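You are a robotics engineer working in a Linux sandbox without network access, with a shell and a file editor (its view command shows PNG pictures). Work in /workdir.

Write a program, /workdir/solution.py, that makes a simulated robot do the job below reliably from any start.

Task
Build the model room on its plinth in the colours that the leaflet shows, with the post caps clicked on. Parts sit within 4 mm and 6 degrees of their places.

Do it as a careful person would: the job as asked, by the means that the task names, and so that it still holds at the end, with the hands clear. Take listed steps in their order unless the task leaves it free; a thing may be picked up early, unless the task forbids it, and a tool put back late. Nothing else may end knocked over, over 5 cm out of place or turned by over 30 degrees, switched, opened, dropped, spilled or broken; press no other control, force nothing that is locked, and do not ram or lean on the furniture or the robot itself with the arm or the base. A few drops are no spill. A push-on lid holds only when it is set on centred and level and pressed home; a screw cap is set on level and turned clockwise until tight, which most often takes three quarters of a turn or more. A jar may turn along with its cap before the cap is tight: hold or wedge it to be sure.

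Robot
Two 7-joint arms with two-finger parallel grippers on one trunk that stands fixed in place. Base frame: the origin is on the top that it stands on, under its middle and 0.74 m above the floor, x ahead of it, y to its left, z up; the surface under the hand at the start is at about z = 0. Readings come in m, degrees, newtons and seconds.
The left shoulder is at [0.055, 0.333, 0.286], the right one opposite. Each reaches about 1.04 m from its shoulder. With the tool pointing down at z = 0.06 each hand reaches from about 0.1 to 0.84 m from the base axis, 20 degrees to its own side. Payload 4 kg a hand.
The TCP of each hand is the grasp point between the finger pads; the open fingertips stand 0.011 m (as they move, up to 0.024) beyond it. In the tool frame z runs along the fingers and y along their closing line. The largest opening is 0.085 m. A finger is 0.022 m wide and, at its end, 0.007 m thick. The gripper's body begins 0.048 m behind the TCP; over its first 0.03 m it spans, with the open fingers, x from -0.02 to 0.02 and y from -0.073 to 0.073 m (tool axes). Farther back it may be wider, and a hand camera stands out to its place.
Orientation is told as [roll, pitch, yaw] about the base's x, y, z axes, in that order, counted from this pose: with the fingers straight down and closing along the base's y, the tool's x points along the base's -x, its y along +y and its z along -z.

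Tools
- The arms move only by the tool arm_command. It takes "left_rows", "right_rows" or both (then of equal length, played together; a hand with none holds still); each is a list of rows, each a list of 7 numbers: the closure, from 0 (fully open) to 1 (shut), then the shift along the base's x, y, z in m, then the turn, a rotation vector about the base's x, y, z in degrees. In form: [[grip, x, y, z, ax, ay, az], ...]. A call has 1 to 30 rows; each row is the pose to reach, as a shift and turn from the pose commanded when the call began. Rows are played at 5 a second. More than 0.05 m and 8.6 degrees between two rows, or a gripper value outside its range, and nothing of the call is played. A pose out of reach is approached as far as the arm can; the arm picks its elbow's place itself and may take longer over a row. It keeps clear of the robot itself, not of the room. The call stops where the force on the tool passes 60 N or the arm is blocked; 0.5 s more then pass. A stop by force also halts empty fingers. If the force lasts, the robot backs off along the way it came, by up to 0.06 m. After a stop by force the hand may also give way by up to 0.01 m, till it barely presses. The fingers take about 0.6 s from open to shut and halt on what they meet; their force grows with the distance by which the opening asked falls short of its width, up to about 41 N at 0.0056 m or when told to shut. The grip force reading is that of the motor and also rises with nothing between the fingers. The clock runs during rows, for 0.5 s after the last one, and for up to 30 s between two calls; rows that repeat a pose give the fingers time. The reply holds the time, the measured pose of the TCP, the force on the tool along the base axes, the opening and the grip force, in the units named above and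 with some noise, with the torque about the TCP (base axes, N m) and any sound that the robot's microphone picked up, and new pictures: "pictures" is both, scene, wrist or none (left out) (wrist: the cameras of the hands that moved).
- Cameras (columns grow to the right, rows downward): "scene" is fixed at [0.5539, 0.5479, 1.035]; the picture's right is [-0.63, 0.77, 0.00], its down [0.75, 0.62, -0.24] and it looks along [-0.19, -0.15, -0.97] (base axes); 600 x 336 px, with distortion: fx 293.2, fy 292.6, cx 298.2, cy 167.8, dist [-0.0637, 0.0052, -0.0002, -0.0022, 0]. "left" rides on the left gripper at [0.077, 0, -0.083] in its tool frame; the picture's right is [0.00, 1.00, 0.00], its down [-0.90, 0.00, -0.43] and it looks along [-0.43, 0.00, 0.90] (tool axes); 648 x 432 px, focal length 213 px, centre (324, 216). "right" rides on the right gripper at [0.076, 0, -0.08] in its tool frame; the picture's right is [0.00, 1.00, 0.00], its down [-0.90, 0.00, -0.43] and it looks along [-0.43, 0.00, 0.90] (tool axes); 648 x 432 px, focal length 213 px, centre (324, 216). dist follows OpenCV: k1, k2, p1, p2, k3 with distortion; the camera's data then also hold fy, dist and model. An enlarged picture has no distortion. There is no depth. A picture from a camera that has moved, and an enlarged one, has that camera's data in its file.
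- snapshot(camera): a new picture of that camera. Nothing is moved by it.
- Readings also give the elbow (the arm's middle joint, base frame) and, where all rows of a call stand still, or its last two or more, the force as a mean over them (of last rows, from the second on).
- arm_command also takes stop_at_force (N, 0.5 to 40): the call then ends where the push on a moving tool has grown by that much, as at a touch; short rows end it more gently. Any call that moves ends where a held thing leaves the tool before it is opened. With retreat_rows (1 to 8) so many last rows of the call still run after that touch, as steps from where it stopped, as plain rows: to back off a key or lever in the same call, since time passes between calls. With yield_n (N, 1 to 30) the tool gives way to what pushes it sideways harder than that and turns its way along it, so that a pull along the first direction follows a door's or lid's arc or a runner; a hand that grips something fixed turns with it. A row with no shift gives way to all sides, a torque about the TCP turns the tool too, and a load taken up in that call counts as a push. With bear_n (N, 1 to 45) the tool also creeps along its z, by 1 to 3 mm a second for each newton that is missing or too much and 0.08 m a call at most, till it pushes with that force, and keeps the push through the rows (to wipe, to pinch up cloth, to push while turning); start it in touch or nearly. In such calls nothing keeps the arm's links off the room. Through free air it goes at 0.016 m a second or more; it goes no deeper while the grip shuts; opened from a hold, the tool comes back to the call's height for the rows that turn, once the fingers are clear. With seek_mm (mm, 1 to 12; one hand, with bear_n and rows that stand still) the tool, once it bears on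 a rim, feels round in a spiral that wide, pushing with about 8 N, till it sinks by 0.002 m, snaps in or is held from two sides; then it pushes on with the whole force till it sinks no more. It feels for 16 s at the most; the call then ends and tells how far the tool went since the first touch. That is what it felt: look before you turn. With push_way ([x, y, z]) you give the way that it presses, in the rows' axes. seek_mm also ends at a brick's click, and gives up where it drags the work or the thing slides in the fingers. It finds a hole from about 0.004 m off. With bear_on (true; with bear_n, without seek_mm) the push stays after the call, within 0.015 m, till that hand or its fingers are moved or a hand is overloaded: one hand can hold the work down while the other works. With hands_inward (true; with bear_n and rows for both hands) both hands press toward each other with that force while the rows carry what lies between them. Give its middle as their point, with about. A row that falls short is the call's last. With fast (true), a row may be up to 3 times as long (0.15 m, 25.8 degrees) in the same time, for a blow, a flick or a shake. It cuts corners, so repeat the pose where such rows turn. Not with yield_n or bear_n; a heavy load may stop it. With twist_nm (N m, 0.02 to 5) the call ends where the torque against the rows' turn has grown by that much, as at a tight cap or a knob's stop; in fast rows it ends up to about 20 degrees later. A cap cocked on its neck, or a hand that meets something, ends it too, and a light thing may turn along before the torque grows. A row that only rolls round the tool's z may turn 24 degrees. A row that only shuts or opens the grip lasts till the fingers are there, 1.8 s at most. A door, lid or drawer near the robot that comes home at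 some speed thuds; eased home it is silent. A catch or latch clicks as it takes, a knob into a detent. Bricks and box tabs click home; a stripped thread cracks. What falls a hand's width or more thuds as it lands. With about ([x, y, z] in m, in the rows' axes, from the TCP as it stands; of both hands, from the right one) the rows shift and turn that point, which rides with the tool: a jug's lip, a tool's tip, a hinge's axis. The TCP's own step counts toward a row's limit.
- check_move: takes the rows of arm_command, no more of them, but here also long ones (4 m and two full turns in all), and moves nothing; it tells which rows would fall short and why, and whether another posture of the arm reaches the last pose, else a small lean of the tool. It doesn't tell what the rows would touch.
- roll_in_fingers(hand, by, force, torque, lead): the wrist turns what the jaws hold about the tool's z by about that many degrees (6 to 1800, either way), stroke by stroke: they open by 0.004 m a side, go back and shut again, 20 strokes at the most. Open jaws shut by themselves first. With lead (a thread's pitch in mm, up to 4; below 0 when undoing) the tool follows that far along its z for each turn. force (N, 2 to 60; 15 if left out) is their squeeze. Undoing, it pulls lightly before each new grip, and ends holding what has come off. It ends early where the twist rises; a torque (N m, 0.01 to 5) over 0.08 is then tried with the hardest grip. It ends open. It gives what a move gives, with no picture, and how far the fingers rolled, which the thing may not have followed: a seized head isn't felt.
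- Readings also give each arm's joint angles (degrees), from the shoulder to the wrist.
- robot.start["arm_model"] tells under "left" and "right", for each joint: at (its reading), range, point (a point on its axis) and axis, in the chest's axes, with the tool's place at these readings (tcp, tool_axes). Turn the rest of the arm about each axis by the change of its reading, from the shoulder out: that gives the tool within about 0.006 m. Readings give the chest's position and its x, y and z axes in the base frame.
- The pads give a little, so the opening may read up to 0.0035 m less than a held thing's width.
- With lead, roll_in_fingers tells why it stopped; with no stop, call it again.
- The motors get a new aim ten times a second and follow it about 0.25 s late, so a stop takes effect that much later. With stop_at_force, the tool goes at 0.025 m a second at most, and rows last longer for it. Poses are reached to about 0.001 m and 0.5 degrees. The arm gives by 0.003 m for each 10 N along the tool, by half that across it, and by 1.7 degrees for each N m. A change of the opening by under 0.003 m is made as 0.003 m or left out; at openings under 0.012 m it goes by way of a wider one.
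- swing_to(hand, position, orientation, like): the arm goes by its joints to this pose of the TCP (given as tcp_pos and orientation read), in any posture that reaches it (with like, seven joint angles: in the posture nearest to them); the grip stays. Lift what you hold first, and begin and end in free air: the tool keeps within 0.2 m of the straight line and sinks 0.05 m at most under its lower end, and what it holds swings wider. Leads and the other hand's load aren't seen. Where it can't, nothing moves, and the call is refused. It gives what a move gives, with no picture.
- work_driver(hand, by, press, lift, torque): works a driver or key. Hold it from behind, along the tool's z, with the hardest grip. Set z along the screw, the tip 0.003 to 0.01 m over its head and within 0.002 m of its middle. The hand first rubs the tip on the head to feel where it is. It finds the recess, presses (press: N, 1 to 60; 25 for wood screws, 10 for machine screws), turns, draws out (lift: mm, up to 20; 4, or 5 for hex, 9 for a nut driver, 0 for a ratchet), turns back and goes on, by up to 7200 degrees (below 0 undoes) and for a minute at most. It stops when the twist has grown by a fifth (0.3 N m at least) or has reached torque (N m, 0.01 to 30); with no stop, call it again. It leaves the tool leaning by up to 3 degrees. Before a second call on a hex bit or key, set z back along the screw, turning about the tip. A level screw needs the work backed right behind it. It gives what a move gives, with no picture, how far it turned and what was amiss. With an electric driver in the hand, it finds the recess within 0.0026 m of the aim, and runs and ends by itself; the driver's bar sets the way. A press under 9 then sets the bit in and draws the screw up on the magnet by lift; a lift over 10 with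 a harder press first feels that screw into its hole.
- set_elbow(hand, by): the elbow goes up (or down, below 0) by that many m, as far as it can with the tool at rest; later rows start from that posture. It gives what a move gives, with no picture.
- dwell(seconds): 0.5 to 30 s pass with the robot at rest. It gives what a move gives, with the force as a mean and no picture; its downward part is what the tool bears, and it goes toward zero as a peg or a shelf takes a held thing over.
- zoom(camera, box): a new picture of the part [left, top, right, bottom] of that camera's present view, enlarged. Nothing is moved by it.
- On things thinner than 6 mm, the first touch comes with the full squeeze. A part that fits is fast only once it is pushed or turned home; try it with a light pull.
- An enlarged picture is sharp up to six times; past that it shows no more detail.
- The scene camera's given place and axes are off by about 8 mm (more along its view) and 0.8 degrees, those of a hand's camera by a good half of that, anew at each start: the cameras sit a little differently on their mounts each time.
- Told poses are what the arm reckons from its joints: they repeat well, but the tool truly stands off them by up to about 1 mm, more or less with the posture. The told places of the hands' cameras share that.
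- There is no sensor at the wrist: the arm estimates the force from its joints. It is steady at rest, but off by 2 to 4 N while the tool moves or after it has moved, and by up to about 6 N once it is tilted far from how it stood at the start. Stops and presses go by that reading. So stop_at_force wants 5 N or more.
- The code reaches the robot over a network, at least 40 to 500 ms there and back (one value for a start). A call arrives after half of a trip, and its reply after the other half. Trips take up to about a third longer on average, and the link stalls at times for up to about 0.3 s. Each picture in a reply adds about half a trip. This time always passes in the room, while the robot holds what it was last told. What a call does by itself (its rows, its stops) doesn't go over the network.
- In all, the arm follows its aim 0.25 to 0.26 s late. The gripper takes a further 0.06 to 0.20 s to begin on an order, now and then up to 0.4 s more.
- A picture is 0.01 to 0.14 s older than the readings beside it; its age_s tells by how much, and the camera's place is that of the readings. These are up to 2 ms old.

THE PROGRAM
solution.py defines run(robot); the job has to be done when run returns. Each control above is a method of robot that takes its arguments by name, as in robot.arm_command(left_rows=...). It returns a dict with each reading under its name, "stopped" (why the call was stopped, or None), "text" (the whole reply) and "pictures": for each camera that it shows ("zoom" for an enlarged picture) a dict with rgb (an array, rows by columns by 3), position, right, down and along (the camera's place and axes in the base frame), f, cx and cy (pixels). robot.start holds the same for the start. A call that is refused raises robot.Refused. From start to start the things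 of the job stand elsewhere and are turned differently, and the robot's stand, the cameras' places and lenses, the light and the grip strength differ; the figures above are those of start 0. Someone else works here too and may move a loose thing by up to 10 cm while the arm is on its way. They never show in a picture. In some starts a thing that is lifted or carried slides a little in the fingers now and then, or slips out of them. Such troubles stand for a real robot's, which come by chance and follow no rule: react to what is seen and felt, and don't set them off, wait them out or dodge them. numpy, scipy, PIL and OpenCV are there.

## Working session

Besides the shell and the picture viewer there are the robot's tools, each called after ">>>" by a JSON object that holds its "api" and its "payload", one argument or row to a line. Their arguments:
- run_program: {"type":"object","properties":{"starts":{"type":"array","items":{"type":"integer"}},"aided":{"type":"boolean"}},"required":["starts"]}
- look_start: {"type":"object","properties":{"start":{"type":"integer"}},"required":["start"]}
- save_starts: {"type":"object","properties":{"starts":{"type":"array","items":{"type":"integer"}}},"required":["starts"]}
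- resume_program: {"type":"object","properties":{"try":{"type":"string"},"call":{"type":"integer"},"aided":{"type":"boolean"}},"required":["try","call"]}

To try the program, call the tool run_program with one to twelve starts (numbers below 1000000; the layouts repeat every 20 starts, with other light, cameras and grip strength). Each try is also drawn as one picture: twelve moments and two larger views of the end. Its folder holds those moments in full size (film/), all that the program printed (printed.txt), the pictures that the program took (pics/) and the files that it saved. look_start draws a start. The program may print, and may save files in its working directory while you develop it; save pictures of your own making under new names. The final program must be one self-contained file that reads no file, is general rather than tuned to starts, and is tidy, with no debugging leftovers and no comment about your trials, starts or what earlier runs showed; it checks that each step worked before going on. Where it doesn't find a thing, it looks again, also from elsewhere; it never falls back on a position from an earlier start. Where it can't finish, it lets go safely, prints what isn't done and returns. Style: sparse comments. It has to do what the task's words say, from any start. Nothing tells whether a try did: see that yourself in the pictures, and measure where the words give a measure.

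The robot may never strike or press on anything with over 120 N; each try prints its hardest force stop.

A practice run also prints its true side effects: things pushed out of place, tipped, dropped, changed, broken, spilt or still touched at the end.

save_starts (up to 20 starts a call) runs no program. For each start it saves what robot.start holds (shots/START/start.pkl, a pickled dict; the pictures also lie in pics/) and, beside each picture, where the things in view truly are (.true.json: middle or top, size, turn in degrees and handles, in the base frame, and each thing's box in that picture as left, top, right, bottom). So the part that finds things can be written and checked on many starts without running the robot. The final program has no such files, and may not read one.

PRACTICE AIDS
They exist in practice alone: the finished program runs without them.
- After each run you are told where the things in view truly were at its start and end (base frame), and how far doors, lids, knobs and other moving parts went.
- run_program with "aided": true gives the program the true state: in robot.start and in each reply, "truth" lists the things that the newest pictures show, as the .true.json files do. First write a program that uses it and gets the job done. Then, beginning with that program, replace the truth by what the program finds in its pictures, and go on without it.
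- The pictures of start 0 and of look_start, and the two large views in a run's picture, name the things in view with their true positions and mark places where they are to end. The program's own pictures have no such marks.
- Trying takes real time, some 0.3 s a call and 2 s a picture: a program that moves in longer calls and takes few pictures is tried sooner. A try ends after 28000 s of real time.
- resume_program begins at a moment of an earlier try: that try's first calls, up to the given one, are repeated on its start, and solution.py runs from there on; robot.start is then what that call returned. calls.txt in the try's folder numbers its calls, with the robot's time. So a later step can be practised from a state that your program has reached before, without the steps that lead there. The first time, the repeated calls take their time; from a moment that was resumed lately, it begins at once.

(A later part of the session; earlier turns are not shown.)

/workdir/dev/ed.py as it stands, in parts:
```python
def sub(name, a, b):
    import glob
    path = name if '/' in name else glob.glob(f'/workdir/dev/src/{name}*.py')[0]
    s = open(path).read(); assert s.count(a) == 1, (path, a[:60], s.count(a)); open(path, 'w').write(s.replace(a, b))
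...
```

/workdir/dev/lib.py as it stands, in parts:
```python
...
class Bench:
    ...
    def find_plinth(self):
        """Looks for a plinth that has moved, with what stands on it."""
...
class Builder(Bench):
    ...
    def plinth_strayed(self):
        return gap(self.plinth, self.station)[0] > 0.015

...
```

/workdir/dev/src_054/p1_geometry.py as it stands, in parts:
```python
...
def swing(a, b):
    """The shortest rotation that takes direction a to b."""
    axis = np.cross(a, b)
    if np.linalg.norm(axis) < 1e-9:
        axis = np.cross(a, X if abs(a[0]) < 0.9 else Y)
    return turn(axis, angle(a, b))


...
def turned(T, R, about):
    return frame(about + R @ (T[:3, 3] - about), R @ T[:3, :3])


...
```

```bash
cd /workdir && cat dev/src/p7_build.py | sed -n 252,632p
```

```text
    def measure_pegs(self, names, views, held=Boxes()):
        """Finds the tops of the posts, which may lean in their sockets."""
        for name in names:
            guess = self.plinth @ frame(self.tops[name])
            fit = Fit(PEG, guess, views, leeway((2, 2, 0.1), 0.01), self.screens(name) + held, (4,) + FINE)
            if fit.score > 0.55 and fit.count > 20:
                self.tops[name] = apply(inv(self.plinth), fit.pose[:3, 3])

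    def measure_all(self, target, detail, height=None):
        """Looks at the held part and its place together; False if the plinth is not where it was."""
        shape, hold = self.held
        whole = np.vstack([outline(shape, self.arm.pose @ hold, 0.014), outline(PLINTH, self.plinth, 0)])
        views = [self.look(whole), self.look(detail)]
        self.measure_hold(views, height)
        held = shape.boxes.at(self.arm.pose @ self.held[1]).grown(0.5 * MM)
        if not self.track_plinth(views, held=held):
            return False
        if shape is not POST:
            self.measure_pegs(posts_of(target), views, held)
        return True

    def tool_poses(self, target, flip):
        """The tool with the held part at its seat and at its entry."""
        return [T @ flip @ inv(self.held[1]) for T in self.seat(self.held[0], target)]

    def hover(self, target, flip):
        """Where the held part waits to go in: a panel or rail with the wooden floor behind its far end, to show it well."""
        entry, shape = self.tool_poses(target, flip)[1], self.held[0]
        if shape.kind not in GROOVED:
            return shifted(entry, (0.028 if shape is CAP else 0.02) * Z)
        inward, ahead = self.plinth[:3, :3] @ unit(target[:3, 3] * (-1, -1, 0)), unit(entry[:3, 0] * (1, 1, 0))
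        sight = (entry @ (self.held[1] - self.arm.camera.mount))[:3, 3] + shape.size[0] / 2 * ahead
        back = np.clip(0.016 - POST_TOP * (sight @ ahead) / sight[2], 0, 0.04)
        options = [shifted(entry, 0.028 * Z + share * (0.045 * inward - back * ahead)) for share in (1, 0.67, 0)]
        return max(options, key=lambda T: self.arm.ease(T) > 2)

    def line_up(self, target, flip):
        """Holds the part ready to go in, going by pictures that show both it and its entry."""
        arm, shape = self.arm, self.held[0]
        for _ in range(6):
            self.travel(self.hover(target, flip))
            seen = np.vstack([outline(shape, T, 0.014) for T in (arm.pose @ self.held[1], self.seat(shape, target)[1])])
            if shape.kind in GROOVED:
                ahead = (seen - arm.pose[:3, 3]) @ unit(arm.pose[:3, 0] * (1, 1, 0))
                seen = seen[ahead > np.median(ahead)]
            if not self.measure_all(target, seen):
                self.find_plinth()
                continue
            distance, degrees = gap(self.hover(target, flip), arm.pose)
            if distance < 8 * MM and degrees < 2.5:
                return
        raise Trouble(f'the {shape.kind} could not be lined up')

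    def plant(self, target, flip):
        """Stands the post beside its socket, where it can be measured best, and feels it in from there."""
        arm = self.arm
        entry = self.tool_poses(target, flip)[1]
        beside = shifted(entry, -4 * MM * unit(entry[:3, 0] * (1, 1, 0)))
        arm.reach(shifted(beside, 0.014 * Z))
        if not arm.touch(shifted(beside, -0.03 * Z)):
            return False
        rim = (self.seat(POST, target)[1] @ flip @ inv(self.grasped))[2, 3]
        if arm.pose[2, 3] > rim - 5 * MM:
            rim, foot = arm.pose[2, 3], self.plinth @ shifted(target, (DECK + 0.01 - target[2, 3]) * Z)
            if not self.measure_all(target, outline(CAP, foot, 0.012), target[2, 3] + TENON):
                return False
            entry = self.tool_poses(target, flip)[1]
            if gap(entry, arm.aim)[1] > 9:
                return False
            arm.move(shifted(arm.aim, 0.009 * Z), shifted(entry, 0.006 * Z), shifted(entry, 0.002 * Z), step=0.004)
        arm.seek()
        return rim - arm.pose[2, 3] > 0.009

    def slide_in(self, target, flip, early):
        """Lowers a panel or rail down the grooves; False if it catches."""
        seat, entry = self.tool_poses(target, flip)
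        total = entry[2, 3] - seat[2, 3]
        depths = np.r_[-0.016, -0.011, 0.005, 0.011, 0.017, np.arange(0.032, total - early - 0.01, 0.02)]
        depths = np.r_[depths, total - (early or np.arange(0.006, -0.012, -0.004))]
        poses = [blend(entry, seat, np.clip(depth / total, 0, 1)) for depth in depths]
        poses = [shifted(T, (entry[2, 3] - depth - T[2, 3]) * Z) for T, depth in zip(poses, depths)]
        self.arm.reach(poses[0])
        self.arm.sink(poses[1:])
        return self.arm.pose[2, 3] - seat[2, 3] < early + 0.014

    def set_on(self, target, flip):
        """Lowers a cap onto its peg; False if it stands on top of the peg or meets nothing."""
        seat, entry = self.tool_poses(target, flip)
        self.arm.reach(shifted(entry, 0.016 * Z))
        heights = np.r_[0.019, np.arange(0.008, -0.012, -0.003)]
        return not self.arm.sink([shifted(seat, height * Z) for height in heights]) and self.arm.pose[2, 3] < seat[2, 3] + 5 * MM

    def let_go(self):
        arm = self.arm
        arm.open(arm.width + 9 * MM)
        self.held = None
        arm.move(shifted(arm.aim, 0.045 * approach(arm.aim)), step=0.015)

    def put(self, target):
        """Lowers the held part into its place and lets go; tells whether it was let go before it was home."""
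        arm, shape = self.arm, self.held[0]
        for aside in ASIDES:
            cost, flip, early = self.best_setting(shape, target, inv(self.held[1]), arm.width)
            if cost == np.inf:
                raise Trouble(f'the hand has no room to put the {shape.kind} in')
            self.line_up(target, flip)
            flip = flip @ aside
            if self.plant(target, flip) if shape is POST else (
                    self.set_on(target, flip) if shape is CAP else self.slide_in(target, flip, early)):
                self.let_go()
                return early > 0
            arm.move(shifted(arm.aim, (self.tool_poses(target, flip)[1][2, 3] + 0.02 - arm.aim[2, 3]) * Z), step=0.008)
        raise Askew(f'the {shape.kind} would not go in')

    def survey(self):
        """Views of the model from three sides."""
        region = np.vstack([outline(PLINTH, shifted(self.plinth, z * Z), 0) for z in (0, 0.16)])
        views = self.circle(self.plinth[:3, 3], region)
        if not self.track_plinth(views):
            self.find_plinth()
            views = self.circle(self.plinth[:3, 3], None)
        return views

    def find_in_place(self, name, shape, target, views):
        """The part's pose on the plinth, if it is at its place or straight over it."""
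        seat, screens = self.plinth @ target, self.screens(name) + PLINTH.boxes.at(self.plinth)
        if shape is CAP:
            heights = (0, 0.005)
        else:
            heights = (0, 0.008) if shape is POST else np.arange(0, 0.05, 0.008)
        fits = [Fit(shape, shifted(seat, h * Z), views, leeway((2, 2, 4), 3), screens, (5,) + FINE) for h in heights]
        fit = max(fits, key=lambda fit: fit.quality - 3 * gap(fit.pose, seat)[0])
        pose = inv(self.plinth) @ fit.pose
        off, tilt = np.linalg.norm((pose - target)[:2, 3]), angle(pose[:3, 2], Z)
        proud = shape is POST and pose[2, 3] - target[2, 3] > 4 * MM
        if fit.quality > 0.55 and off < (6 if shape is CAP else 3) * MM and tilt < 12 and not proud:
            return pose
        if shape is POST:
            peg = Fit(PEG, self.plinth @ frame(self.tops[name]), views, leeway((2, 2, 1), 0.01), screens, (4,) + FINE)
            if peg.score > 0.7 and peg.count > 30 and abs(peg.pose[2, 3] - POST_TOP) < 2 * MM:
                return target
        return None

    def press_home(self, shape, target, pose):
        """Pushes a part down with the shut fingers; tells how much too high it is then."""
        arm = self.arm
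        home, top = (apply(self.plinth @ T, shape.size / 2 * Z) for T in (target, pose))
        cost, T = choose_touch(arm, self.room().around(home), home)
        if cost == np.inf:
            raise Trouble(f'the hand has no room to press the {shape.kind} home')
        T = shifted(T, (top - home) * (1, 1, 0))
        arm.opening = 0.0
        self.travel(shifted(T, (top[2] - home[2] + 0.014) * Z))
        if not arm.touch(shifted(T, -0.007 * Z)):
            raise Trouble(f'the fingers did not meet the {shape.kind}')
        if shape is CAP and arm.tip()[2] - home[2] > 5 * MM:
            return arm.tip()[2] - home[2]
        return arm.press(50 if shape is CAP else 12, home) - home[2]

    def plan_grip(self, thing, *purposes):
        """A grip for the first purpose that has one; if need be, one that leaves it to touch to find what is in the way."""
        for tray_height, purpose in itertools.product((TRAY, BARE_TRAY, 0.0), purposes):
            room = self.room(thing, wary=tray_height > 0).around(thing.pose[:3, 3], tray_height)
            plan = choose_grip(self.arm, room, thing.shape, thing.pose, purpose, self.shunned)
            if plan:
                return plan
        return None

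    def note_prop(self, thing):
        """A panel that leans steeply has something behind its upper edge, whether or not that was seen."""
        pose, (length, thickness, height) = thing.pose, thing.shape.size
        up, points = pose[:3, 2] * np.sign(pose[2, 2]), apply(pose, thing.shape.skin)
        if thing.shape.kind in PANELS and 0.35 < up[2] < 0.94 and abs(pose[2, 0]) < 0.3 and pose[2, 3] > 0.03:
            if self.room(thing, wary=False).boxes.distance(points[points[:, 2] > pose[2, 3]]).min() > 4 * MM:
                top = pose[:3, 3] + height / 2 * up
                self.prop = Boxes((0, thickness, 0), (length / 2, thickness / 2, top[2] + 8 * MM)).at(
                    frame(top * (1, 1, 0), turn(Z, heading(up) - 90)))

    def slide(self, thing, shift, room):
        """Drags a part that lies flat; False where the hand has no room for that."""
        points = apply(thing.pose, thing.shape.skin)
        top = np.r_[points.mean(0)[:2], points[:, 2].max()] + 2 * MM * unit(shift)
        for above in (-1 * MM, 6 * MM):  # if they can, the fingertips bear on this part alone
            cost, T = choose_touch(self.arm, room.along(shift), top, above)
            if cost < np.inf:
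                self.drag(T, shift, 7)
                return True
        return False

    def shove(self, thing, shift, room):
        """Pushes a part from behind; False where the hand has no room for that."""
        arm, stroke = self.arm, choose_shove(self.arm, room, thing, shift)
        if stroke is None:
            return False
        T, arm.opening = stroke
        over = (apply(thing.pose, thing.shape.skin)[:, 2].max() - T[2, 3] + 0.036) * Z
        self.travel(shifted(T, over), gently=True)
        if not arm.touch(T):
            arm.feel(shifted(T, shift + 8 * MM * unit(shift)), 12)
            arm.move(shifted(arm.aim, -5 * MM * unit(shift)))
        arm.move(shifted(arm.aim, over), step=0.01)
        return True

    def nudge(self, thing):
        """Moves a part to where the hand can take it, or else toward open space; False where there is no such move."""
        points, room = apply(thing.pose, thing.shape.skin), self.room(thing, wary=False).around(thing.pose[:3, 3], 0.0)
        lying, upright, options = np.ptp(points[:, 2]) < 0.035, thing.pose[2, 2] > 0.98, []
        for cost, shift in nudges(thing, room.boxes):
            lengthwise = abs(unit(shift) @ thing.pose[:3, 0]) > 0.9
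            if lying or (lengthwise if thing.shape.kind in PANELS else not upright):
                plan = choose_grip(self.arm, room, thing.shape, shifted(thing.pose, shift), anyhow, ())
                if plan or lying or not upright:
                    space = room.boxes.distance(points + shift).mean() + 3 * min(self.arm.radius(thing.pose[:3, 3] + shift) - 0.25, 0)
                    cost += plan[0] if plan else 30 - 300 * space
                    for extra, push in ((0, self.shove), (3, self.slide))[:1 + lying]:
                        tries = sum(push == before and angle(shift, way) < 45 for before, way in self.nudged)
                        options.append((cost + extra + 6 * tries, push, shift))
        for _, push, shift in sorted(options, key=lambda option: option[0]):
            if push(thing, shift, room):
                self.nudged.append((push, shift))
                self.lost, self.shunned = thing.pose[:3, 3] + shift, []
                return True
        return False

    def take_up(self, shape, target):
        """Lifts a loose part: so that it can go straight to its place, or else be turned, or at least be laid in the open."""
        def straight(grip):
            return self.best_setting(shape, target, grip.tool, grip.width)[0]

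        def turning(grip):
            return (self.best_rest(grip.tool, grip.width) if shape is CAP else self.best_handover(shape, grip.tool, grip.width))[0]

        first = self.locate(shape)
        self.note_prop(first)
        others = [thing for thing in self.loose if thing.shape is shape and thing is not first and thing.quality > 0.9]
        for purposes, thing in itertools.product(((straight, turning), (anyhow,)), [first] + sorted(others, key=self.rank)):
            plan = self.plan_grip(thing, *purposes)
            if plan:
                break
        if not plan or len(self.shunned) > 4:
            if any(self.nudge(hemmed) for hemmed in [first] + others if hemmed.quality > 0.8):
                raise Trouble(f'the {shape.kind} had to be slid clear first')
        if not plan:
            raise Trouble(f'the hand has no room to take the {shape.kind}')
        self.pick(thing, *plan[1:])
        self.loose.remove(thing)
        self.arm.move(shifted(self.arm.aim, 0.028 * Z), step=0.01)

    def fetch(self, shape, target):
        """Ends with a part in the hand, held so that it can be put in its place."""
        for _ in range(4):
            if self.helper.holding:
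                self.take_back(target)
                self.withdraw_helper()
            if not self.held:
                if self.plinth_strayed():
                    self.sweep()
                    self.pull_plinth()
                self.take_up(shape, target)
            if self.best_setting(shape, target, inv(self.held[1]), self.arm.width)[0] < np.inf:
                return
            if self.plinth_strayed():
                raise Askew(f'the plinth has moved to where the {shape.kind} cannot go in')
            self.set_down() if shape is CAP else self.hand_over()
        raise Trouble(f'the {shape.kind} could not be turned')

    def settle(self, name, shape, target, early):
        """Checks a part that was let go, and pushes it home where it needs that."""
        views = self.survey()
        pose = self.find_in_place(name, shape, target, views)
        if pose is None:
            self.released = None
            raise Trouble(f'the {shape.kind} is not in its place')
        if shape is CAP or (shape is not POST and (early or pose[2, 3] - target[2, 3] > 1.5 * MM)):
            proud = self.press_home(shape, target, pose)
            if shape is CAP and proud < 2.5 * MM and not self.link.clicks:
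                self.press_home(shape, target, target)
            if proud > 2.5 * MM and not (shape is CAP and self.link.clicks):
                self.released = None
                raise Trouble(f'the {shape.kind} does not go home')
        self.built[name] = shape, target
        if shape is not CAP:
            self.measure_pegs([post for post in self.tops if post in self.built], views)

    def do(self, name, shape, target):
        if self.released is None:
            self.fetch(shape, target)
            self.link.clicks = 0
            self.released = self.put(target)
            self.lost = apply(self.plinth, target[:3, 3])
        self.settle(name, shape, target, self.released)
        self.released = self.lost = None

    def put_aside(self, arm):
        """Lays what the hand holds on a bare patch of table."""
        spots = level_grid(self.plinth[:3, 3], 0.46, 0.02, 0).reshape(-1, 3)
        spots = np.array([p for p in spots if 0.27 < self.arm.radius(p) < 0.62 and 0.27 < arm.radius(p) < 0.7
                          and min(other.radius(p) for other in (self.arm, self.helper) if other is not arm) > 0.42])
        space = np.minimum(cKDTree(self.clutter()).query(spots)[0], PLINTH.boxes.at(self.plinth).distance(spots))
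        spot = spots[np.argmax(np.minimum(space, 0.13) - 0.05 * np.linalg.norm(spots - arm.aim[:3, 3], axis=1))]
        pitch = 45 * (arm is self.helper)  # held by its end, a part is to fall flat
        turns = [tool_down(arm.azimuth(spot) + 180 + yaw, pitch) for yaw in (0, 90, -90)]
        T = max((frame(spot + 0.03 * Z - 0.07 * R[:, 2] * (1, 1, 0), R) for R in turns),
                key=lambda T: min(20, arm.ease(shifted(T, 0.07 * Z))))
        self.travel(shifted(T, 0.29 * Z), arm)
        arm.reach(shifted(T, 0.14 * Z), step=0.012)
        arm.sink([shifted(T, height * Z) for height in np.arange(0.135, 0, -0.004)])
        arm.open(WIDE_OPEN)
        self.held, self.lent, self.lost, self.other_hand = None, None, spot, Boxes()
        arm.reach(shifted(T, 0.2 * Z))

    def recover(self, afresh):
        """After a trouble: notes where a dropped part may be and lifts the hands clear; afresh, it empties them too."""
        arm, helper = self.arm, self.helper
        if self.held and not arm.holding:
            self.lost, self.held = arm.pose[:3, 3], None
            if apart(self.plinth, self.lost) < 0.14:
                self.released = True  # it may have fallen into its place
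        if self.lent and not helper.holding and not self.held:
            self.lost = helper.pose[:3, 3]
        if self.held or not helper.holding:
            self.withdraw_helper()
        if not self.held:
            arm.open(arm.width + 9 * MM)
        arm.move(shifted(arm.aim, np.clip(LOOKOUT - arm.aim[2, 3], 0.03 * (arm.aim[2, 3] < 0.36), 1) * Z), step=0.02)
        if afresh and helper.holding:
            self.park(arm)
            self.put_aside(helper)
            self.park(helper)
        elif afresh and self.held:
            self.put_aside(arm)
        if afresh and any(apart(thing.pose, self.plinth[:3, 3]) < 0.14 for thing in self.loose):
            self.inspect(self.plinth[:3, 3])

    def persist(self, name, step, attempts):
        """Tries a step until it works; False if it never does."""
        afresh, troubles = False, collections.Counter()
        for attempt in range(attempts):
            try:
                if attempt:
                    self.recover(afresh)
                step()
                return True
            except Trouble as trouble:
                troubles[str(trouble)] += 1
                afresh = isinstance(trouble, Askew) or troubles[str(trouble)] % 3 == 0
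                print(f'{name}: {trouble}')
        return False

    def check(self):
        """Looks the model over, rights caps that lean, and forgets what is not in its place."""
        for last in (False, False, True):
            views = self.survey()
            poses = {name: self.find_in_place(name, shape, target, views) if shape.kind in ('wall', 'cap') else target
                     for name, (shape, target) in self.built.items()}
            leaning = [name for name, pose in poses.items()
                       if pose is not None and self.built[name][0] is CAP and gap(pose, self.built[name][1])[0] > 3 * MM]
            if last or not leaning:
                self.built = {name: part for name, part in self.built.items() if poses[name] is not None}
                return
            for name in leaning:
                self.press_home(*self.built[name], poses[name])

    def leave(self):
        if self.held or self.helper.holding:
            self.recover(True)
        for arm in (self.helper, self.arm):
            self.park(arm)


def run(robot):
    job = Builder(robot)
    if job.persist('looking round', job.set_up, 3):
        job.persist('plinth', job.pull_plinth, 2)
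        for step in STEPS:
            if not job.persist(step[0], functools.partial(job.do, *step), 16):
                break
        job.persist('last check', job.check, 2)
    job.persist('hands', job.leave, 3)
    missing = [name for name, _, _ in STEPS if name not in job.built]
    print('Not done: ' + ', '.join(missing) if missing else 'The model room is built.')
```

```bash
cd /workdir && cat dev/src/p5_plan.py | sed -n 1,214p
```

```text
# ---------------------------------------------------------------- choosing how to hold a part

TRAY, BARE_TRAY = 9.5 * MM, 7 * MM  # with its ribs, and without


def cheapest(options):
    return min(options, key=lambda option: option[0], default=(np.inf, None))


class Room:
    """What a hand has to keep clear of: boxes, the table, and patches of tray near the work."""

    def __init__(self, boxes, trays=None, tray_height=TRAY):
        self.boxes, self.trays, self.tray_height = boxes, trays, tray_height

    def around(self, point, tray_height=TRAY):
        return Room(self.boxes.near(point, 0.4), self.trays, tray_height)

    def along(self, shift):
        """What is in the way of a hand that is to go on by this shift."""
        return Room(sum(((self.boxes + TRUNK).at(frame(-share * shift)) for share in (0, 0.7, 1.4)), Boxes()))

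    def height(self, points):
        above = points[:, 2].copy()
        low = above < TRAY + 4 * MM
        if self.trays and low.any():
            above[low] -= self.tray_height * (self.trays.query(points[low, :2])[0] < 2.5 * MM)
        return above.min()

    def distance(self, points, limit=0.03):
        low, high = points.min(0) - limit, points.max(0) + limit
        extent = np.einsum('nij,nj->ni', np.abs(self.boxes.R), self.boxes.half)
        least = limit
        for i in np.flatnonzero(np.all((self.boxes.centre + extent > low) & (self.boxes.centre - extent < high), 1)):
            near = points[np.all(np.abs(points - self.boxes.centre[i]) < extent[i] + least, 1)]
            if len(near):
                least = min(least, self.boxes.only(i).distance(near).min())
        return least

    def strain(self, arm, T, opening, way=Z, rises=(0, 0.02, 0.05)):
        """The cost of bringing the hand to this pose along the way; infinite where it cannot be there."""
        ease = arm.ease(T)
        if ease < 1:
            return np.inf
        fingers, body = (apply(T, points) for points in arm.skin(opening))
        if self.height(fingers) < 1.2 * MM or body[:, 2].min() < 12 * MM:
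            return np.inf
        slack, margin = 1.0, (5 if self.tray_height else 2) * MM
        for rise in rises:
            slack = min(slack, 2 * (self.distance(fingers + rise * way) - 1.2 * MM), self.distance(body + rise * way) - margin)
            if slack < 0:
                return np.inf
        ease = min(ease, arm.ease(shifted(T, 0.1 * way)))
        if ease < 1:
            return np.inf
        return (2 * np.exp(-slack / (4 * MM)) + 2 * np.exp(-ease / 6) + 2 * ramp(body[:, 2].min(), 0.05, 0.012)
                + (angle(T[:3, 2], -Z) / 30) ** 2)


class Grip:
    def __init__(self, shape, R, spot, bite, width):
        self.width, self.across = width * MM, abs(R[2, 1]) > 0.5
        tip = fingertip(self.width)
        self.tool = frame(np.array(spot) * MM + (bite * MM - tip) * R[:, 2], R)
        pad = np.array([(x, self.width / 2 - 1.2 * MM, z) for x in np.arange(-10, 11, 2) * MM
                        for z in tip - np.arange(0.5, 37, 1) * MM])
        self.touch = np.count_nonzero(shape.boxes.distance(apply(self.tool, pad)) < 0)
        self.cost = 0.0


@functools.cache
def grips(shape):
    """Ways to hold the shape, best first; its flips give the others."""
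    length, thickness, height = shape.size / MM
    pitches = [p * s for p in (0, 5, 10, 15, 20, 25, 32, 40, 48, 56) for s in (1, -1)][1:]
    steep = [p * s for p in range(65, 160, 10) for s in (1, -1)]
    if shape is CAP:
        bites = (7.5, 6, 4.5, 3, 1.5, 0, -1.5)
        ways = list(itertools.product(pitches + steep, [(0, 0, -2)], bites))
        ways += itertools.product(pitches[:7], [(-6, 0, -2), (6, 0, -2)], bites)
    elif shape is POST:
        ways = itertools.product(pitches + steep[:8], [(0, 0, z) for z in (44, 20, 0)], (24, 16, 9, 5, 2))
    elif shape is RAIL:
        ways = itertools.product(pitches[:15], [(x, 0, 0) for x in (0, -15, 15, -30, 30)], (5, 3.5, 2, 0.5, -1, -2.5))
    else:
        spots = [(x, 0, height / 2 - 12) for x in (0, -12, 12, -25, 25, -45, 45)]
        ways = list(itertools.product(pitches + steep[:6], spots, (18, 11, 4, 0) if shape.kind == 'wall' else (13, 10, 4, 1, -2)))
        ways += itertools.product((150, 165, 180, 195, 210), [(0, 0, 12 - height / 2)], (10, 4))
    found = [Grip(shape, tool_down(0, pitch), spot, bite, thickness) for pitch, spot, bite in ways]
    if length > 100:
        ways = list(itertools.product((0, 180), pitches[:11], (0, -18, 18, -45, 45), (9, 6, 4.5, 3, 1.6, 0.5, -1.5, -3.3)))
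        for yaw, pitch, x in itertools.product((0, 180), pitches[11:], (-44, 44, -48, 48)):  # for a part that lies in a corner
            up = np.abs(tool_down(0, pitch)[2])
            ways.append((yaw, pitch, x, (thickness / 2 - 1.3 - 11 * up[0]) / up[2]))
        found += [Grip(shape, turn(X, 90) @ tool_down(yaw, pitch), (x, 0, 0), bite, height) for yaw, pitch, x, bite in ways]
    for across in (False, True):
        family = [grip for grip in found if grip.across == across and grip.touch]
        for grip in family:
            share = grip.touch / max(other.touch for other in family)
            middle = grip.tool[:3, 3] + 0.012 * grip.tool[:3, 2]
            lever = abs(middle[0]) / {'wall': 0.004, 'dado': 0.008}.get(shape.kind, 0.025)
            grip.cost = -3 * np.log(share) + lever + (shape is POST) * abs(middle[2] - 0.032) / 0.04
            if shape.kind == 'wall':  # a swivel shows only while the camera sees the wall's end face
                grip.cost += 2 * ramp(abs(apply(grip.tool, np.array([77, 0, -83]) * MM)[0]) - length / 2 * MM, 0.025, 0.01)
    return sorted((grip for grip in found if grip.touch > 8), key=lambda grip: grip.cost)


def helper_grips(shape):
    """Holds on an end of a part, with the part upright when the hand is level and its camera is underneath."""
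    if shape is POST:
        grip = Grip(shape, axes(Y, X), (0, 0, -42), 10, 22)
    else:
        grip = Grip(shape, axes(Y, X), (-65, 0, 0), 36, shape.size[1] / MM)
    return [flip @ grip.tool for flip in shape.flips]


def approach(T):
    """The way out from a grip: as nearly upward as the pads allow."""
    return unit(Z - T[2, 1] * T[:3, 1])


def hand_turns(arm, point):
    """Tool axes for reaching down to the point, upright or leaning a little."""
    leans = [np.eye(3)] + [turn(bearing(arm.azimuth(point) + side), by) for by in (12, 24) for side in range(0, 360, 90)]
    return [lean @ tool_down(yaw) for lean in leans for yaw in range(0, 360, 15)]


def choose_touch(arm, room, point, above=6 * MM):
    """The cheapest (cost, tool pose) with the shut fingertips on the point, and room for them from that height up."""
    options = [frame(point - fingertip(0) * R[:, 2], R) for R in hand_turns(arm, point)]
    return cheapest((room.strain(arm, shifted(T, above * Z), 0) + gap(T, arm.aim)[1] / 180 + angle(T[:3, 2], -Z) / 6, T)
                    for T in options)


def choose_shove(arm, room, thing, shift):
    """A tool pose and an opening that put the shut fingers, or else one finger, just behind the part; None if there is none."""
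    points, way = apply(thing.pose, thing.shape.skin), unit(shift)
    aside, options = (points - points.mean(0)) @ np.cross(Z, way), []
    for off in np.unique(np.round(np.array([-0.35, 0, 0.35]) * np.ptp(aside), 2)):
        lane = points[np.abs(aside - off) < 0.012]
        rear = lane[lane @ way < (lane @ way).min() + 4 * MM].mean(0)
        for (opening, behind), R in itertools.product(((0, 0.021), (0, 0.014), (0.07, 0.01), (0.07, 0.005)), hand_turns(arm, rear)):
            if not opening or abs(R[:, 1] @ way) > 0.9:
                middle = rear - behind * way + opening / 2 * np.sign(R[:, 1] @ way) * R[:, 1]
                cost = 20 * abs(off) + 0.01 / behind + angle(R[:, 2], -Z) / 6 + gap(frame(R=R), arm.aim)[1] / 180
                T = frame(middle - fingertip(opening) * R[:, 2], R)
                lift = points[:, 2].min() + 2.2 * MM - apply(T, arm.skin(opening)[0])[:, 2].min()
                if lift < 4.5 * MM:
                    options.append((cost, shifted(T, max(lift, 0) * Z), opening))
    room = Room(room.along(shift).boxes + thing.shape.boxes.at(thing.pose))
    return next((option[1:] for option in sorted(options, key=lambda option: option[0]) if room.strain(arm, *option[1:]) < np.inf), None)


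def choose_shift(arm, plinth, clutter, parts):
    """The shortest way for the plinth, clear of the clutter, to where the hand has room over the model and beside it."""
    places = apply(plinth, np.array([T[:3, 3] for _, _, T in STEPS[:5]]))
    middles = np.reshape([part.pose[:3, 3] * (1, 1, 0) for part in parts], (-1, 3))
    base = PLINTH.boxes.at(plinth)
    clutter = clutter[base.distance(clutter) < 0.21]

    def cost(shift):
        cramped = max(0, *(least - arm.radius(p + shift) for least, p in zip((0.225, 0.225, 0.225, 0.252, 0.252), places)))
        to_model = np.linalg.norm((middles[:, None] - places - shift)[..., :2], axis=2).min(1)
        crowded = np.maximum(0.08 - to_model, 0.042 - base.distance(middles - shift)).clip(0).sum()
        return 5 * cramped + 2 * crowded + np.linalg.norm(shift)

    options = [(cost(np.zeros(3)), np.zeros(3))]
    for degrees in range(-88, 89, 4):
        for shift in np.arange(0.01, 0.2, 0.004)[:, None] * bearing(arm.azimuth(plinth[:3, 3]) + degrees):
            if np.count_nonzero(base.distance(clutter - shift) < 5 * MM) > 2:
                break
            options.append((cost(shift), shift))
    return cheapest(options)[1]


def nudges(thing, boxes):
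    """(cost, shift) for short moves of a part that stay clear of the boxes; pushed across, a narrow part may roll."""
    def gaps(shift):
        return boxes.distances(apply(thing.pose, thing.shape.skin) + shift).min(1)

    along, least = heading(thing.pose[:3, thing.shape.size.argmax()]), np.minimum(gaps(0), 2 * MM) - 2 * MM
    for side, length in [*itertools.product((0, 180), (0.025, 0.05)), *itertools.product((90, -90), (0.02, 0.04))]:
        shift = length * bearing(along + side)
        if all(np.all(gaps(share * shift) > least) for share in np.linspace(0.1, 1, 10)):
            yield 20 * length + 3 * (side in (90, -90)), shift


def choose_grip(arm, room, shape, pose, afterwards, shunned):
    """The cheapest (cost, pose of the part, grip, opening) for which afterwards(grip) has a finite cost too."""
    options = []
    for flip in shape.flips:
        for grip in grips(shape):
            T = pose @ flip @ grip.tool
            if T[2, 2] < -0.5 and abs(T[2, 1]) < 0.8:
                options.append((grip.cost + (np.degrees(np.arccos(min(1, -T[2, 2]))) / 30) ** 2, len(options), flip, grip, T))
    best, later = None, {}
    for bound, _, flip, grip, T in sorted(options):
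        if best and bound >= best[0]:
            break
        if later.get(grip, 0) + bound >= (best[0] if best else np.inf):
            continue
        cost, opening = min((room.strain(arm, T, opening, approach(T)) + extra, opening) for extra, opening in (
            (0, min(grip.width + 16 * MM, WIDE_OPEN)), (1, grip.width + 8 * MM)))
        shut = apply(T, arm.skin(grip.width)[0])
        if cost == np.inf or room.height(shut) < 1.2 * MM or room.distance(shut) < 0.5 * MM:
            continue
        if grip not in later:
            later[grip] = afterwards(grip)
        cost += grip.cost + later[grip] + sum(3.0 for S in shunned if np.all(np.less(gap(S, T), (12 * MM, 25))))
        if cost < (best[0] if best else np.inf):
            best = cost, pose @ flip, grip, opening
    return best
```

```bash
cd /workdir && cat dev/src/p6_job.py
```

```text
# ---------------------------------------------------------------- looking round the table

LOOKOUT, HIGH_LOOKOUT = 0.205, 0.3
BORDER = Boxes.spans((-95, 95, 61, 95, 0, 22), (-95, -61, -95, 95, 0, 22), (87, 95, -95, 95, 0, 22), (-95, 95, -95, -87, 0, 22))
ON_TABLE = leeway((25, 25, 0.4), (0.05, 0.05, 8))
FINE = (3, 2, 1.2, 1.2)


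def outline(shape, pose, margin):
    return Boxes((0, 0, 0), shape.size / 2 + margin).at(pose).corners()[0]


def level_grid(middle, reach, step, height):
    ticks = np.arange(-reach, reach, step)
    return np.stack(np.meshgrid(ticks + middle[0], ticks + middle[1], [height]), -1)[:, :, 0]


def levelled(pose):
    """The pose, turned so that its axis nearest to the vertical is vertical."""
    axis = pose[:3, np.abs(pose[2, :3]).argmax()]
    return turned(pose, swing(axis, Z * np.sign(axis[2])), pose[:3, 3])


class Bench:
    """The arms, and what is known of the plinth and the parts."""

    def __init__(self, robot):
        self.link = Link(robot)
        self.arm, self.helper = Arm(self.link, 'left'), Arm(self.link, 'right')
        self.columns = sum((Boxes(arm.shoulder * (1, 1, 0.5), (0.06, 0.025, 0.2), turn(Z, a))
                            for arm in (self.arm, self.helper) for a in range(0, 180, 45)), Boxes())
        self.plinth = None
        self.built, self.loose, self.leads = {}, [], []
        self.stands, self.prop, self.other_hand, self.trays, self.spares = Boxes(), Boxes(), Boxes(), (), []
        self.held, self.sweeps, self.overview = None, 0, []

    def look(self, points=None, arm=None):
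        arm = arm or self.arm
        if points is None:
            picture = self.link.call('snapshot', camera=arm.side)['pictures'][arm.side]
        else:
            picture = self.link.call('zoom', camera=arm.side, box=arm.camera.frame_box(arm.pose, points))['pictures']['zoom']
        return View(picture, arm.camera, arm.front())

    def structure(self, without=None):
        return sum((shape.boxes.at(self.plinth @ T) for name, (shape, T) in self.built.items() if name != without), Boxes())

    def screens(self, without=None, quality=0.0):
        """All known things but the plinth and one loose or built part."""
        things = [thing for thing in self.loose if thing is not without and thing.quality > quality] + self.spares
        return sum((thing.shape.boxes.at(thing.pose) for thing in things), self.structure(without) + self.other_hand)

    def room(self, without=None, wary=True):
        boxes = self.columns + self.prop + (self.stands + TRUNK if wary else Boxes())
        if self.plinth is not None:
            boxes = boxes + PLINTH.boxes.at(self.plinth) + self.screens(without, 0.0 if wary else 0.8)
        return Room(boxes, cKDTree(self.trays) if len(self.trays) else None)

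    def unaccounted(self):
        """The shapes of which fewer are built in, held or seen well than the model needs."""
        shapes = [part[0] for part in (self.held, *self.built.values()) if part]
        shapes += [thing.shape for thing in self.loose if thing.quality > 0.75]
        return [shape for shape in PARTS if shapes.count(shape) < sum(step[1] is shape for step in STEPS)]

    def travel(self, goal, arm=None, gently=False):
        """Up, across at the lowest clear height, and down to the goal; gently, it feels its way down."""
        arm = arm or self.arm
        if arm.twisted() and self.helper.aim[2, 2] < -0.5 and gap(arm.aim, goal)[0] > 0.012:
            arm.untwist()
        start, winding = arm.aim, arm.winding(arm.aim, goal)
        distance, degrees = gap(start, goal)
        if distance < 0.012 and degrees < 6:
            return arm.reach(goal)
        points = np.vstack([skin[::2] for skin in arm.skin(max(arm.opening, arm.width))])
        if self.held and arm is self.arm:
            part = apply(self.held[1], self.held[0].skin)
            points = np.vstack([points, part, part - 0.02 * goal[2, :3]])
        height, room = max(start[2, 3], goal[2, 3]), self.room()
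        route = arm.route(*(shifted(T, (height - T[2, 3]) * Z) for T in (start, goal)), winding)
        unseen = 0.17 if POST in self.unaccounted() else 0.08
        lift, floor = 0.0, unseen if apart(start, goal[:3, 3]) > 0.06 else 0.03
        for T in route:
            low = apply(T, points)
            low = low[low[:, 2] < min(low[:, 2].min() + 0.15, 0.2)]
            while len(low) and lift < 0.3 and (low[:, 2].min() + lift < floor or room.distance(low + lift * Z) < 0.018):
                lift += 0.01
        route = arm.line([shifted(T, lift * Z) for T in (shifted(start, (height - start[2, 3]) * Z), *route)])
        if arm.play(route + ([] if gently else steps(route[-1], goal, 0.02))) and gently:
            arm.feel(goal, 15)
        arm.stuck = np.any(np.greater(gap(arm.pose, goal), (5 * MM, 3)))
        if arm.stuck:
            raise Trouble(f'the {arm.side} hand did not get where it was sent')
        arm.raise_elbow()

    def vantage(self, place, yaw, height=LOOKOUT):
        """The hand over the place, or as near to that as it can be; at yaw 0 the camera is on the far side."""
        arm = self.arm
        out = arm.azimuth(place)
        height = max(height, np.interp(arm.radius(place), (0.53, 0.56), (LOOKOUT, HIGH_LOOKOUT)))  # tall things stand farther off
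        p = arm.shoulder * (1, 1, 0) + np.clip(arm.radius(place), 0.22, 0.64) * bearing(out) + height * Z
        return frame(kept_off(p, np.zeros(3), 0.15), tool_down(out + 180 + yaw))

    def circle(self, place, points, yaws=(-115, 0, 115), height=LOOKOUT):
        """Views of the points from several sides."""
        views, roll = [], self.arm.posture(self.arm.aim).roll
        for yaw in sorted(yaws, reverse=roll < 0):
            self.travel(self.vantage(place, yaw, height))
            views.append(self.look(points))
        return views

    def park(self, arm):
        yaw = np.clip(-arm.posture(arm.aim).roll, -120, 120)
        self.travel(frame(arm.shoulder * (1, 1, 0) + (0.3, 0, 0.33), tool_down(180 + yaw)), arm)

    def spot_plinth(self):
        """A first idea of where the plinth is."""
        pictures, arms = self.link.robot.start['pictures'], (self.arm, self.helper)
        views = [View(pictures[arm.side], arm.camera, arm.front()) for arm in arms]
        views.append(View(pictures['scene'], Camera(pictures['scene'])))
        for out in (0, 30, -30, None):
            guesses = [guess for view in views for guess in plinth_guesses(view) if guess[0] > 0.64]
            if guesses:
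                return max(guesses, key=lambda guess: guess[0])[1]
            for arm in arms if out is not None else ():
                self.travel(frame(arm.shoulder * (1, 1, 0) + 0.34 * bearing(out) + 0.3 * Z, tool_down(out + 180)), arm)
            views = [self.look(arm=arm) for arm in arms]
        raise Trouble('the plinth is nowhere in sight')

    def set_up(self):
        """Picks the working arm, finds its camera's true place and colour cast on the plinth, and surveys the table."""
        place = self.spot_plinth()[:3, 3]
        self.arm, self.helper = sorted((self.arm, self.helper), key=lambda arm: arm.radius(place))
        self.park(self.helper)
        camera = self.arm.camera
        for _ in range(4):
            camera.error, camera.balance = np.eye(4), np.ones(3, np.float32)
            self.travel(self.vantage(place, np.clip(-self.arm.posture(self.arm.aim).roll, -90, 90), 0.27))
            guesses = plinth_guesses(self.look())
            if not guesses:
                continue
            pose, place = guesses[0][1], guesses[0][1][:3, 3]
            views = self.circle(place, outline(PLINTH, pose, 0.02), (-135, -45, 45, 135))
            balance_on_plinth(views, pose)
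            fit = Fit(PLINTH, pose, views, ON_TABLE, reach=(16, 12, 9, 7, 5) + FINE, camera=camera)
            if fit.score > 0.84:
                break
        else:
            raise Trouble('the plinth could not be measured')
        self.plinth = fit.pose
        balance_on_plinth(views, self.plinth)
        self.sweep(views)

    def sweep(self, plinth_views=()):
        """Looks over the table, each time from other places, and notes where parts seem to be."""
        arm, centre = self.arm, self.plinth[:3, 3]
        span, outward = (54, 80, 45, 100)[self.sweeps % 4], 0.04 * (self.sweeps % 3)
        ends = np.clip(arm.azimuth(centre) + np.array([-span, span]), *sorted((-72 * arm.mirror, 110 * arm.mirror)))
        ends = sorted(ends, key=lambda out: abs(out - arm.azimuth(arm.aim[:3, 3])))
        self.sweeps += 1
        self.overview = []
        for i, out in enumerate(np.linspace(*ends, 1 + round(np.ptp(ends) / 18))):
            radius = max(arm.radius(centre), 0.25) + (0.09 + outward) * (i % 2 == self.sweeps % 2)
            self.travel(self.vantage(arm.shoulder + radius * bearing(out), 0, 0.26))
            self.overview.append(self.look())
        if plinth_views:
            self.plinth = Fit(PLINTH, self.plinth, plinth_views + self.overview, ON_TABLE, reach=FINE, camera=arm.camera).pose
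        self.leads = [fit for fit in self.detect(self.overview, centre, 0.5)
                      if fit.quality > 0.25 and 0.09 < arm.radius(fit.pose[:3, 3]) < 0.8 and fit.pose[0, 3] > -0.1
                      and apart(self.helper.aim, fit.pose[:3, 3]) > 0.2]
        for lead in self.leads:
            fresh = all(gap(lead.pose, thing.pose)[0] > 0.02 for thing in self.loose)
            if fresh and lead.quality > 0.75 and self.plausible(lead) and not self.over_plinth(lead):
                self.loose.append(lead)

    def clutter(self):
        """Points round the plinth where the last sweep did not show bare table, or where a part lies."""
        cells, plinth = level_grid(self.plinth[:3, 3], 0.52, 4 * MM, 0), PLINTH.boxes.at(self.plinth)
        taken = share_seen(self.overview, 'table', cells, self.screens() + plinth) < 0.3
        cells = cells[ndimage.binary_opening(taken, np.ones((3, 3)))]
        parts = [apply(thing.pose, thing.shape.skin) * (1, 1, 0) for thing in self.loose]
        points = np.vstack([cells[plinth.distance(cells) > 0.012], *parts])
        return points[plinth.distance(points) > 5 * MM]

    def detect(self, views, centre, radius, hints=()):
        """Fits for all that looks like a loose part, best first; with those hidden, it looks again for what is lacking."""
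        needed = [shape for shape in PARTS if any(shape is s and name not in self.built for name, s, _ in STEPS)]
        things, kept = [[(hint.shape, hint.pose)] for hint in hints if hint.shape in needed], []
        plinth = PLINTH.boxes.at(self.plinth)
        for shapes in filter(None, (needed, self.unaccounted())):
            known = sum((fit.shape.boxes.at(fit.pose) for fit in kept if fit.quality > 0.8), self.structure())
            hull = Hull(views, {shape.colour for shape in shapes}, centre, radius, BORDER.at(self.plinth) + known)
            fits = [best_fit(guesses, views, known + plinth) for guesses in candidates(hull, shapes) + things]
            things, kept = [], distinct(kept + fits, self.structure() + plinth)
        return kept

    def inspect(self, place, height=LOOKOUT):
        """A close look at the parts round a place."""
        region = np.array([(x, y, z) for x in (-0.11, 0.11) for y in (-0.11, 0.11) for z in (0, 0.1)]) + place * (1, 1, 0)
        hints = [thing for thing in self.loose + self.leads if apart(thing.pose, place) < 0.1]
        self.leads = [lead for lead in self.leads if apart(lead.pose, place) > 0.04]
        views = self.circle(place, region, height=height)
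        self.track_plinth(views, needed=False)
        found = [fit for fit in self.detect(views, place, 0.17, hints)
                 if fit.quality > 0.4 and (apart(fit.pose, place) < 0.1 or not self.over_plinth(fit))]
        others = [thing for thing in self.loose if thing not in hints and all(gap(thing.pose, fit.pose)[0] > 0.02 for fit in found)]
        self.loose = others + found
        for i, thing in enumerate(found, len(others)):
            self.loose[i] = self.refine(thing, views)
        self.loose = others + distinct(self.loose[len(others):], Boxes())
        self.loose = [thing for thing in self.loose if self.plausible(thing)
                      and thing.quality > (0.7 if thing.shape is CAP or self.over_plinth(thing) else 0.55)]
        doubtful = [fit for fit in hints + found if fit not in self.leads and not self.over_plinth(fit)]
        self.leads = [lead for lead in self.leads + doubtful
                      if apart(lead.pose, place) > 0.04 and all(gap(lead.pose, thing.pose)[0] > 0.02 for thing in self.loose)]
        self.note_stands()
        self.note_spare(views, place)
        cells = level_grid(place, 0.1, 2 * MM, TRAY)
        tray = ndimage.uniform_filter(share_seen(views, 'tray', cells, self.screens()), 3) > 0.6
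        self.trays = cells[ndimage.binary_opening(tray, np.ones((4, 4)))][:, :2]

    def note_stands(self):
        """The block that the posts stand in is hard to see, but their row shows where it is."""
        feet = [thing.pose[:3, 3] * (1, 1, 0) for thing in self.loose if thing.shape is POST and thing.pose[2, 2] > 0.99]
        for foot, other in itertools.product(feet, feet + list(self.stands.centre * (1, 1, 0))):
            if abs(np.linalg.norm(other - foot) - 0.054) < 3 * MM and self.stands.distance(foot[None]) > 5 * MM:
                self.stands += Boxes.spans((-26, 26, -19, 19, 0, 27)).at(frame(foot, turn(Z, heading(other - foot))))

    def note_spare(self, views, place):
        """The rack also holds a wall that the model does not need; it is looked for in the slots beside the others."""
        racked = [thing.pose for thing in self.loose if thing.shape.kind == 'wall' and thing.pose[2, 2] > 0.99]
        slots = [T @ frame(side * 0.044 * Y) for T in racked for side in (1, -1)] + [spare.pose for spare in self.spares]
        guesses = [(SPARE, T) for T in slots if apart(T, place) < 0.14]
        if guesses:
            self.spares = []
            fit = best_fit(guesses, views, self.screens(), leeway((8, 8, 1), (2, 1, 5)))
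            self.spares = [fit] * bool(fit.quality > 0.35)

    def plausible(self, thing):
        """Whether the part is outside the robot and the table, with anything to bear it up; if not, it is not real."""
        points = apply(thing.pose, thing.shape.skin)
        borne = points[:, 2].min() < 0.034 or self.screens(thing).distance(points).min() < 3 * MM
        return borne and points[:, 2].min() > -3.5 * MM and (self.columns + TRUNK).distance(thing.pose[None, :3, 3]) > 0

    def over_plinth(self, thing):
        """There the model's own white edges may pass for a part."""
        return np.abs(apply(inv(self.plinth), thing.pose[:3, 3])[:2]).max() < 0.1

    def refine(self, thing, views):
        """The part's pose with its neighbours taken into account; level, if that fits as well."""
        screens, shape = self.screens(thing) + PLINTH.boxes.at(self.plinth), thing.shape
        guesses = cap_guesses(thing.pose[:3, 3]) if shape is CAP else [thing.pose]
        if shape is POST and thing.pose[2, 2] < 0.99:
            guesses.append(thing.pose @ frame(R=turn(X, 180)))
        free = max((Fit(shape, T, views, leeway(8, 15), screens) for T in guesses),
                   key=lambda fit: fit.quality - angle(fit.pose[:3, 2], Z) / 1000)
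        flat = frame(free.pose[:3, 3]) if shape is CAP else levelled(free.pose)
        level = Fit(shape, flat, views, leeway(5, np.where(np.abs(flat[2, :3]) > 0.9, 5, 0.05)), screens, (5,) + FINE)
        return level if level.quality > free.quality - (0.025 if shape is CAP else 0.18) else free

    def track_plinth(self, views, needed=True, held=Boxes()):
        """Follows the plinth, which is loose; True if it is where it was thought to be."""
        fit = Fit(PLINTH, self.plinth, views, ON_TABLE, self.screens() + held, (7, 5) + FINE)
        if fit.score > 0.5 and fit.count > 60:
            if needed or gap(fit.pose, self.plinth)[0] > 2 * MM:
                self.plinth = fit.pose
            return True
        return False

    def find_plinth(self):
        """Looks for a plinth that has moved, with what stands on it."""
        was = self.plinth
        near = sorted(itertools.product((0, -0.025, 0.025), (0, -0.025, 0.025), (0, -16, 16, -32, 32)), key=np.linalg.norm)
        for yaw, height in ((0, 0.3), (90, 0.33), (-90, 0.33)):
            self.travel(self.vantage(was[:3, 3], yaw, height))
            view = self.look()
            held = self.held[0].boxes.at(self.arm.pose @ self.held[1]) if self.held else Boxes()
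            seeds = [was] + [T @ frame(R=turn(Z, a)) for _, T in plinth_guesses(view)[:5] for a in range(0, 360, 90)]
            for x, y, degrees in near:
                for seed in (T for T in seeds if gap(T, was)[0] < 0.25):
                    guess = shifted(seed, (x, y, 0)) @ frame(R=turn(Z, degrees))
                    for reach in ((14, 10, 7, 5, 3), (5,) + FINE):
                        fit = Fit(PLINTH, guess, [view], ON_TABLE, self.structure().at(guess @ inv(was)) + held, reach)
                        guess = fit.pose
                    if fit.score > 0.7 and fit.count > 100 and self.corner_fits(fit.pose, [view], held):
                        self.plinth = fit.pose
                        return
        raise Trouble('the plinth was not found again')

    def corner_fits(self, pose, views, held):
        """Whether the plinth shows its wide borders where this pose has them, not a quarter turn on."""
        poses = [pose @ frame(R=turn(Z, a)) for a in range(0, 360, 90)]
        scores = [Fit(PLINTH, T, views, ON_TABLE, self.structure().at(T @ inv(self.plinth)) + held, FINE).score for T in poses]
        return np.argmax(scores) == 0
```

```bash
cd /workdir/dev && cp -r src src_054b && python3 - <<'E'
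from ed import sub
sub('p7',"""        hold = turned(hold, swing(hold[:3, 1], np.sign(hold[1, 1]) * Y), np.zeros(3))
""","""        closing = hold[:3, np.abs(hold[1, :3]).argmax()]
        hold = turned(hold, swing(closing, np.sign(closing[1]) * Y), np.zeros(3))
""")
sub('p7',"""            if not self.held:
                if self.plinth_strayed():
""","""            if not self.held:
                if self.plinth_lost:
                    self.find_plinth()
                if self.plinth_strayed():
""")
sub('p6',"""        self.plinth = None
""","""        self.plinth, self.plinth_lost = None, False
""")
sub('p6',"""                self.plinth = fit.pose
            return True
""","""                self.plinth = fit.pose
            self.plinth_lost = False
            return True
""")
sub('p6',"""        was = self.plinth
""","""        was, self.plinth_lost = self.plinth, True
""")
sub('p6',"""                        self.plinth = fit.pose
                        return
""","""                        self.plinth, self.plinth_lost = fit.pose, False
                        return
""")
E
cd /workdir && cat dev/src/p1_geometry.py | sed -n 1,110p
```

```text
"""Builds the model room: posts, dado panels, dado rails, walls and post caps, in the leaflet's order."""
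import collections
import contextlib
import functools
import itertools

import cv2
import numpy as np
from scipy import ndimage
from scipy.spatial import cKDTree
from scipy.spatial.transform import Rotation

MM = 1e-3
X, Y, Z = np.eye(3)
DOWN = np.diag([-1.0, 1.0, -1.0])


class Trouble(Exception):
    """A step did not work; the caller may look again and retry."""


class Dropped(Trouble):
    """The part is no longer between the fingers."""


class Askew(Trouble):
    """The part is held in a way that is of no use."""


# ---------------------------------------------------------------- geometry

def unit(v):
    return v / (np.linalg.norm(v, axis=-1, keepdims=True) + 1e-12)


def turn(axis, degrees):
    return Rotation.from_rotvec(np.radians(degrees) * unit(np.asarray(axis, float))).as_matrix()


def rotvec(R):
    return np.degrees(Rotation.from_matrix(R).as_rotvec())


def angle(a, b):
    return np.degrees(np.arccos(np.clip(unit(a) @ unit(b), -1, 1)))


def wrap(degrees):
    return (degrees + 180) % 360 - 180


def heading(v):
    return np.degrees(np.arctan2(v[1], v[0]))


def bearing(degrees):
    return turn(Z, degrees) @ X


def swing(a, b):
    """The shortest rotation that takes direction a to b."""
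    axis = np.cross(a, b)
    if np.linalg.norm(axis) < 1e-9:
        axis = np.cross(a, X if abs(a[0]) < 0.9 else Y)
    return turn(axis, angle(a, b))


def frame(p=(0, 0, 0), R=None):
    T = np.eye(4)
    T[:3, 3] = p
    if R is not None:
        T[:3, :3] = R
    return T


def axes(y, z):
    z = unit(z)
    y = unit(y - (y @ z) * z)
    return np.column_stack([np.cross(y, z), y, z])


def inv(T):
    return frame(-T[:3, :3].T @ T[:3, 3], T[:3, :3].T)


def apply(T, points):
    return points @ T[:3, :3].T + T[:3, 3]


def shifted(T, d):
    return frame(T[:3, 3] + d, T[:3, :3])


def turned(T, R, about):
    return frame(about + R @ (T[:3, 3] - about), R @ T[:3, :3])


def gap(A, B):
    return np.linalg.norm(A[:3, 3] - B[:3, 3]), np.linalg.norm(rotvec(A[:3, :3] @ B[:3, :3].T))


def apart(pose, place):
    return np.linalg.norm(pose[:2, 3] - place[:2])


def kept_off(p, axis, radius):
    """The point, moved out to that distance from an upright axis if it is nearer."""
    out = (p - axis) * (1, 1, 0)
    return p + unit(out) * max(0.0, radius - np.linalg.norm(out))
```

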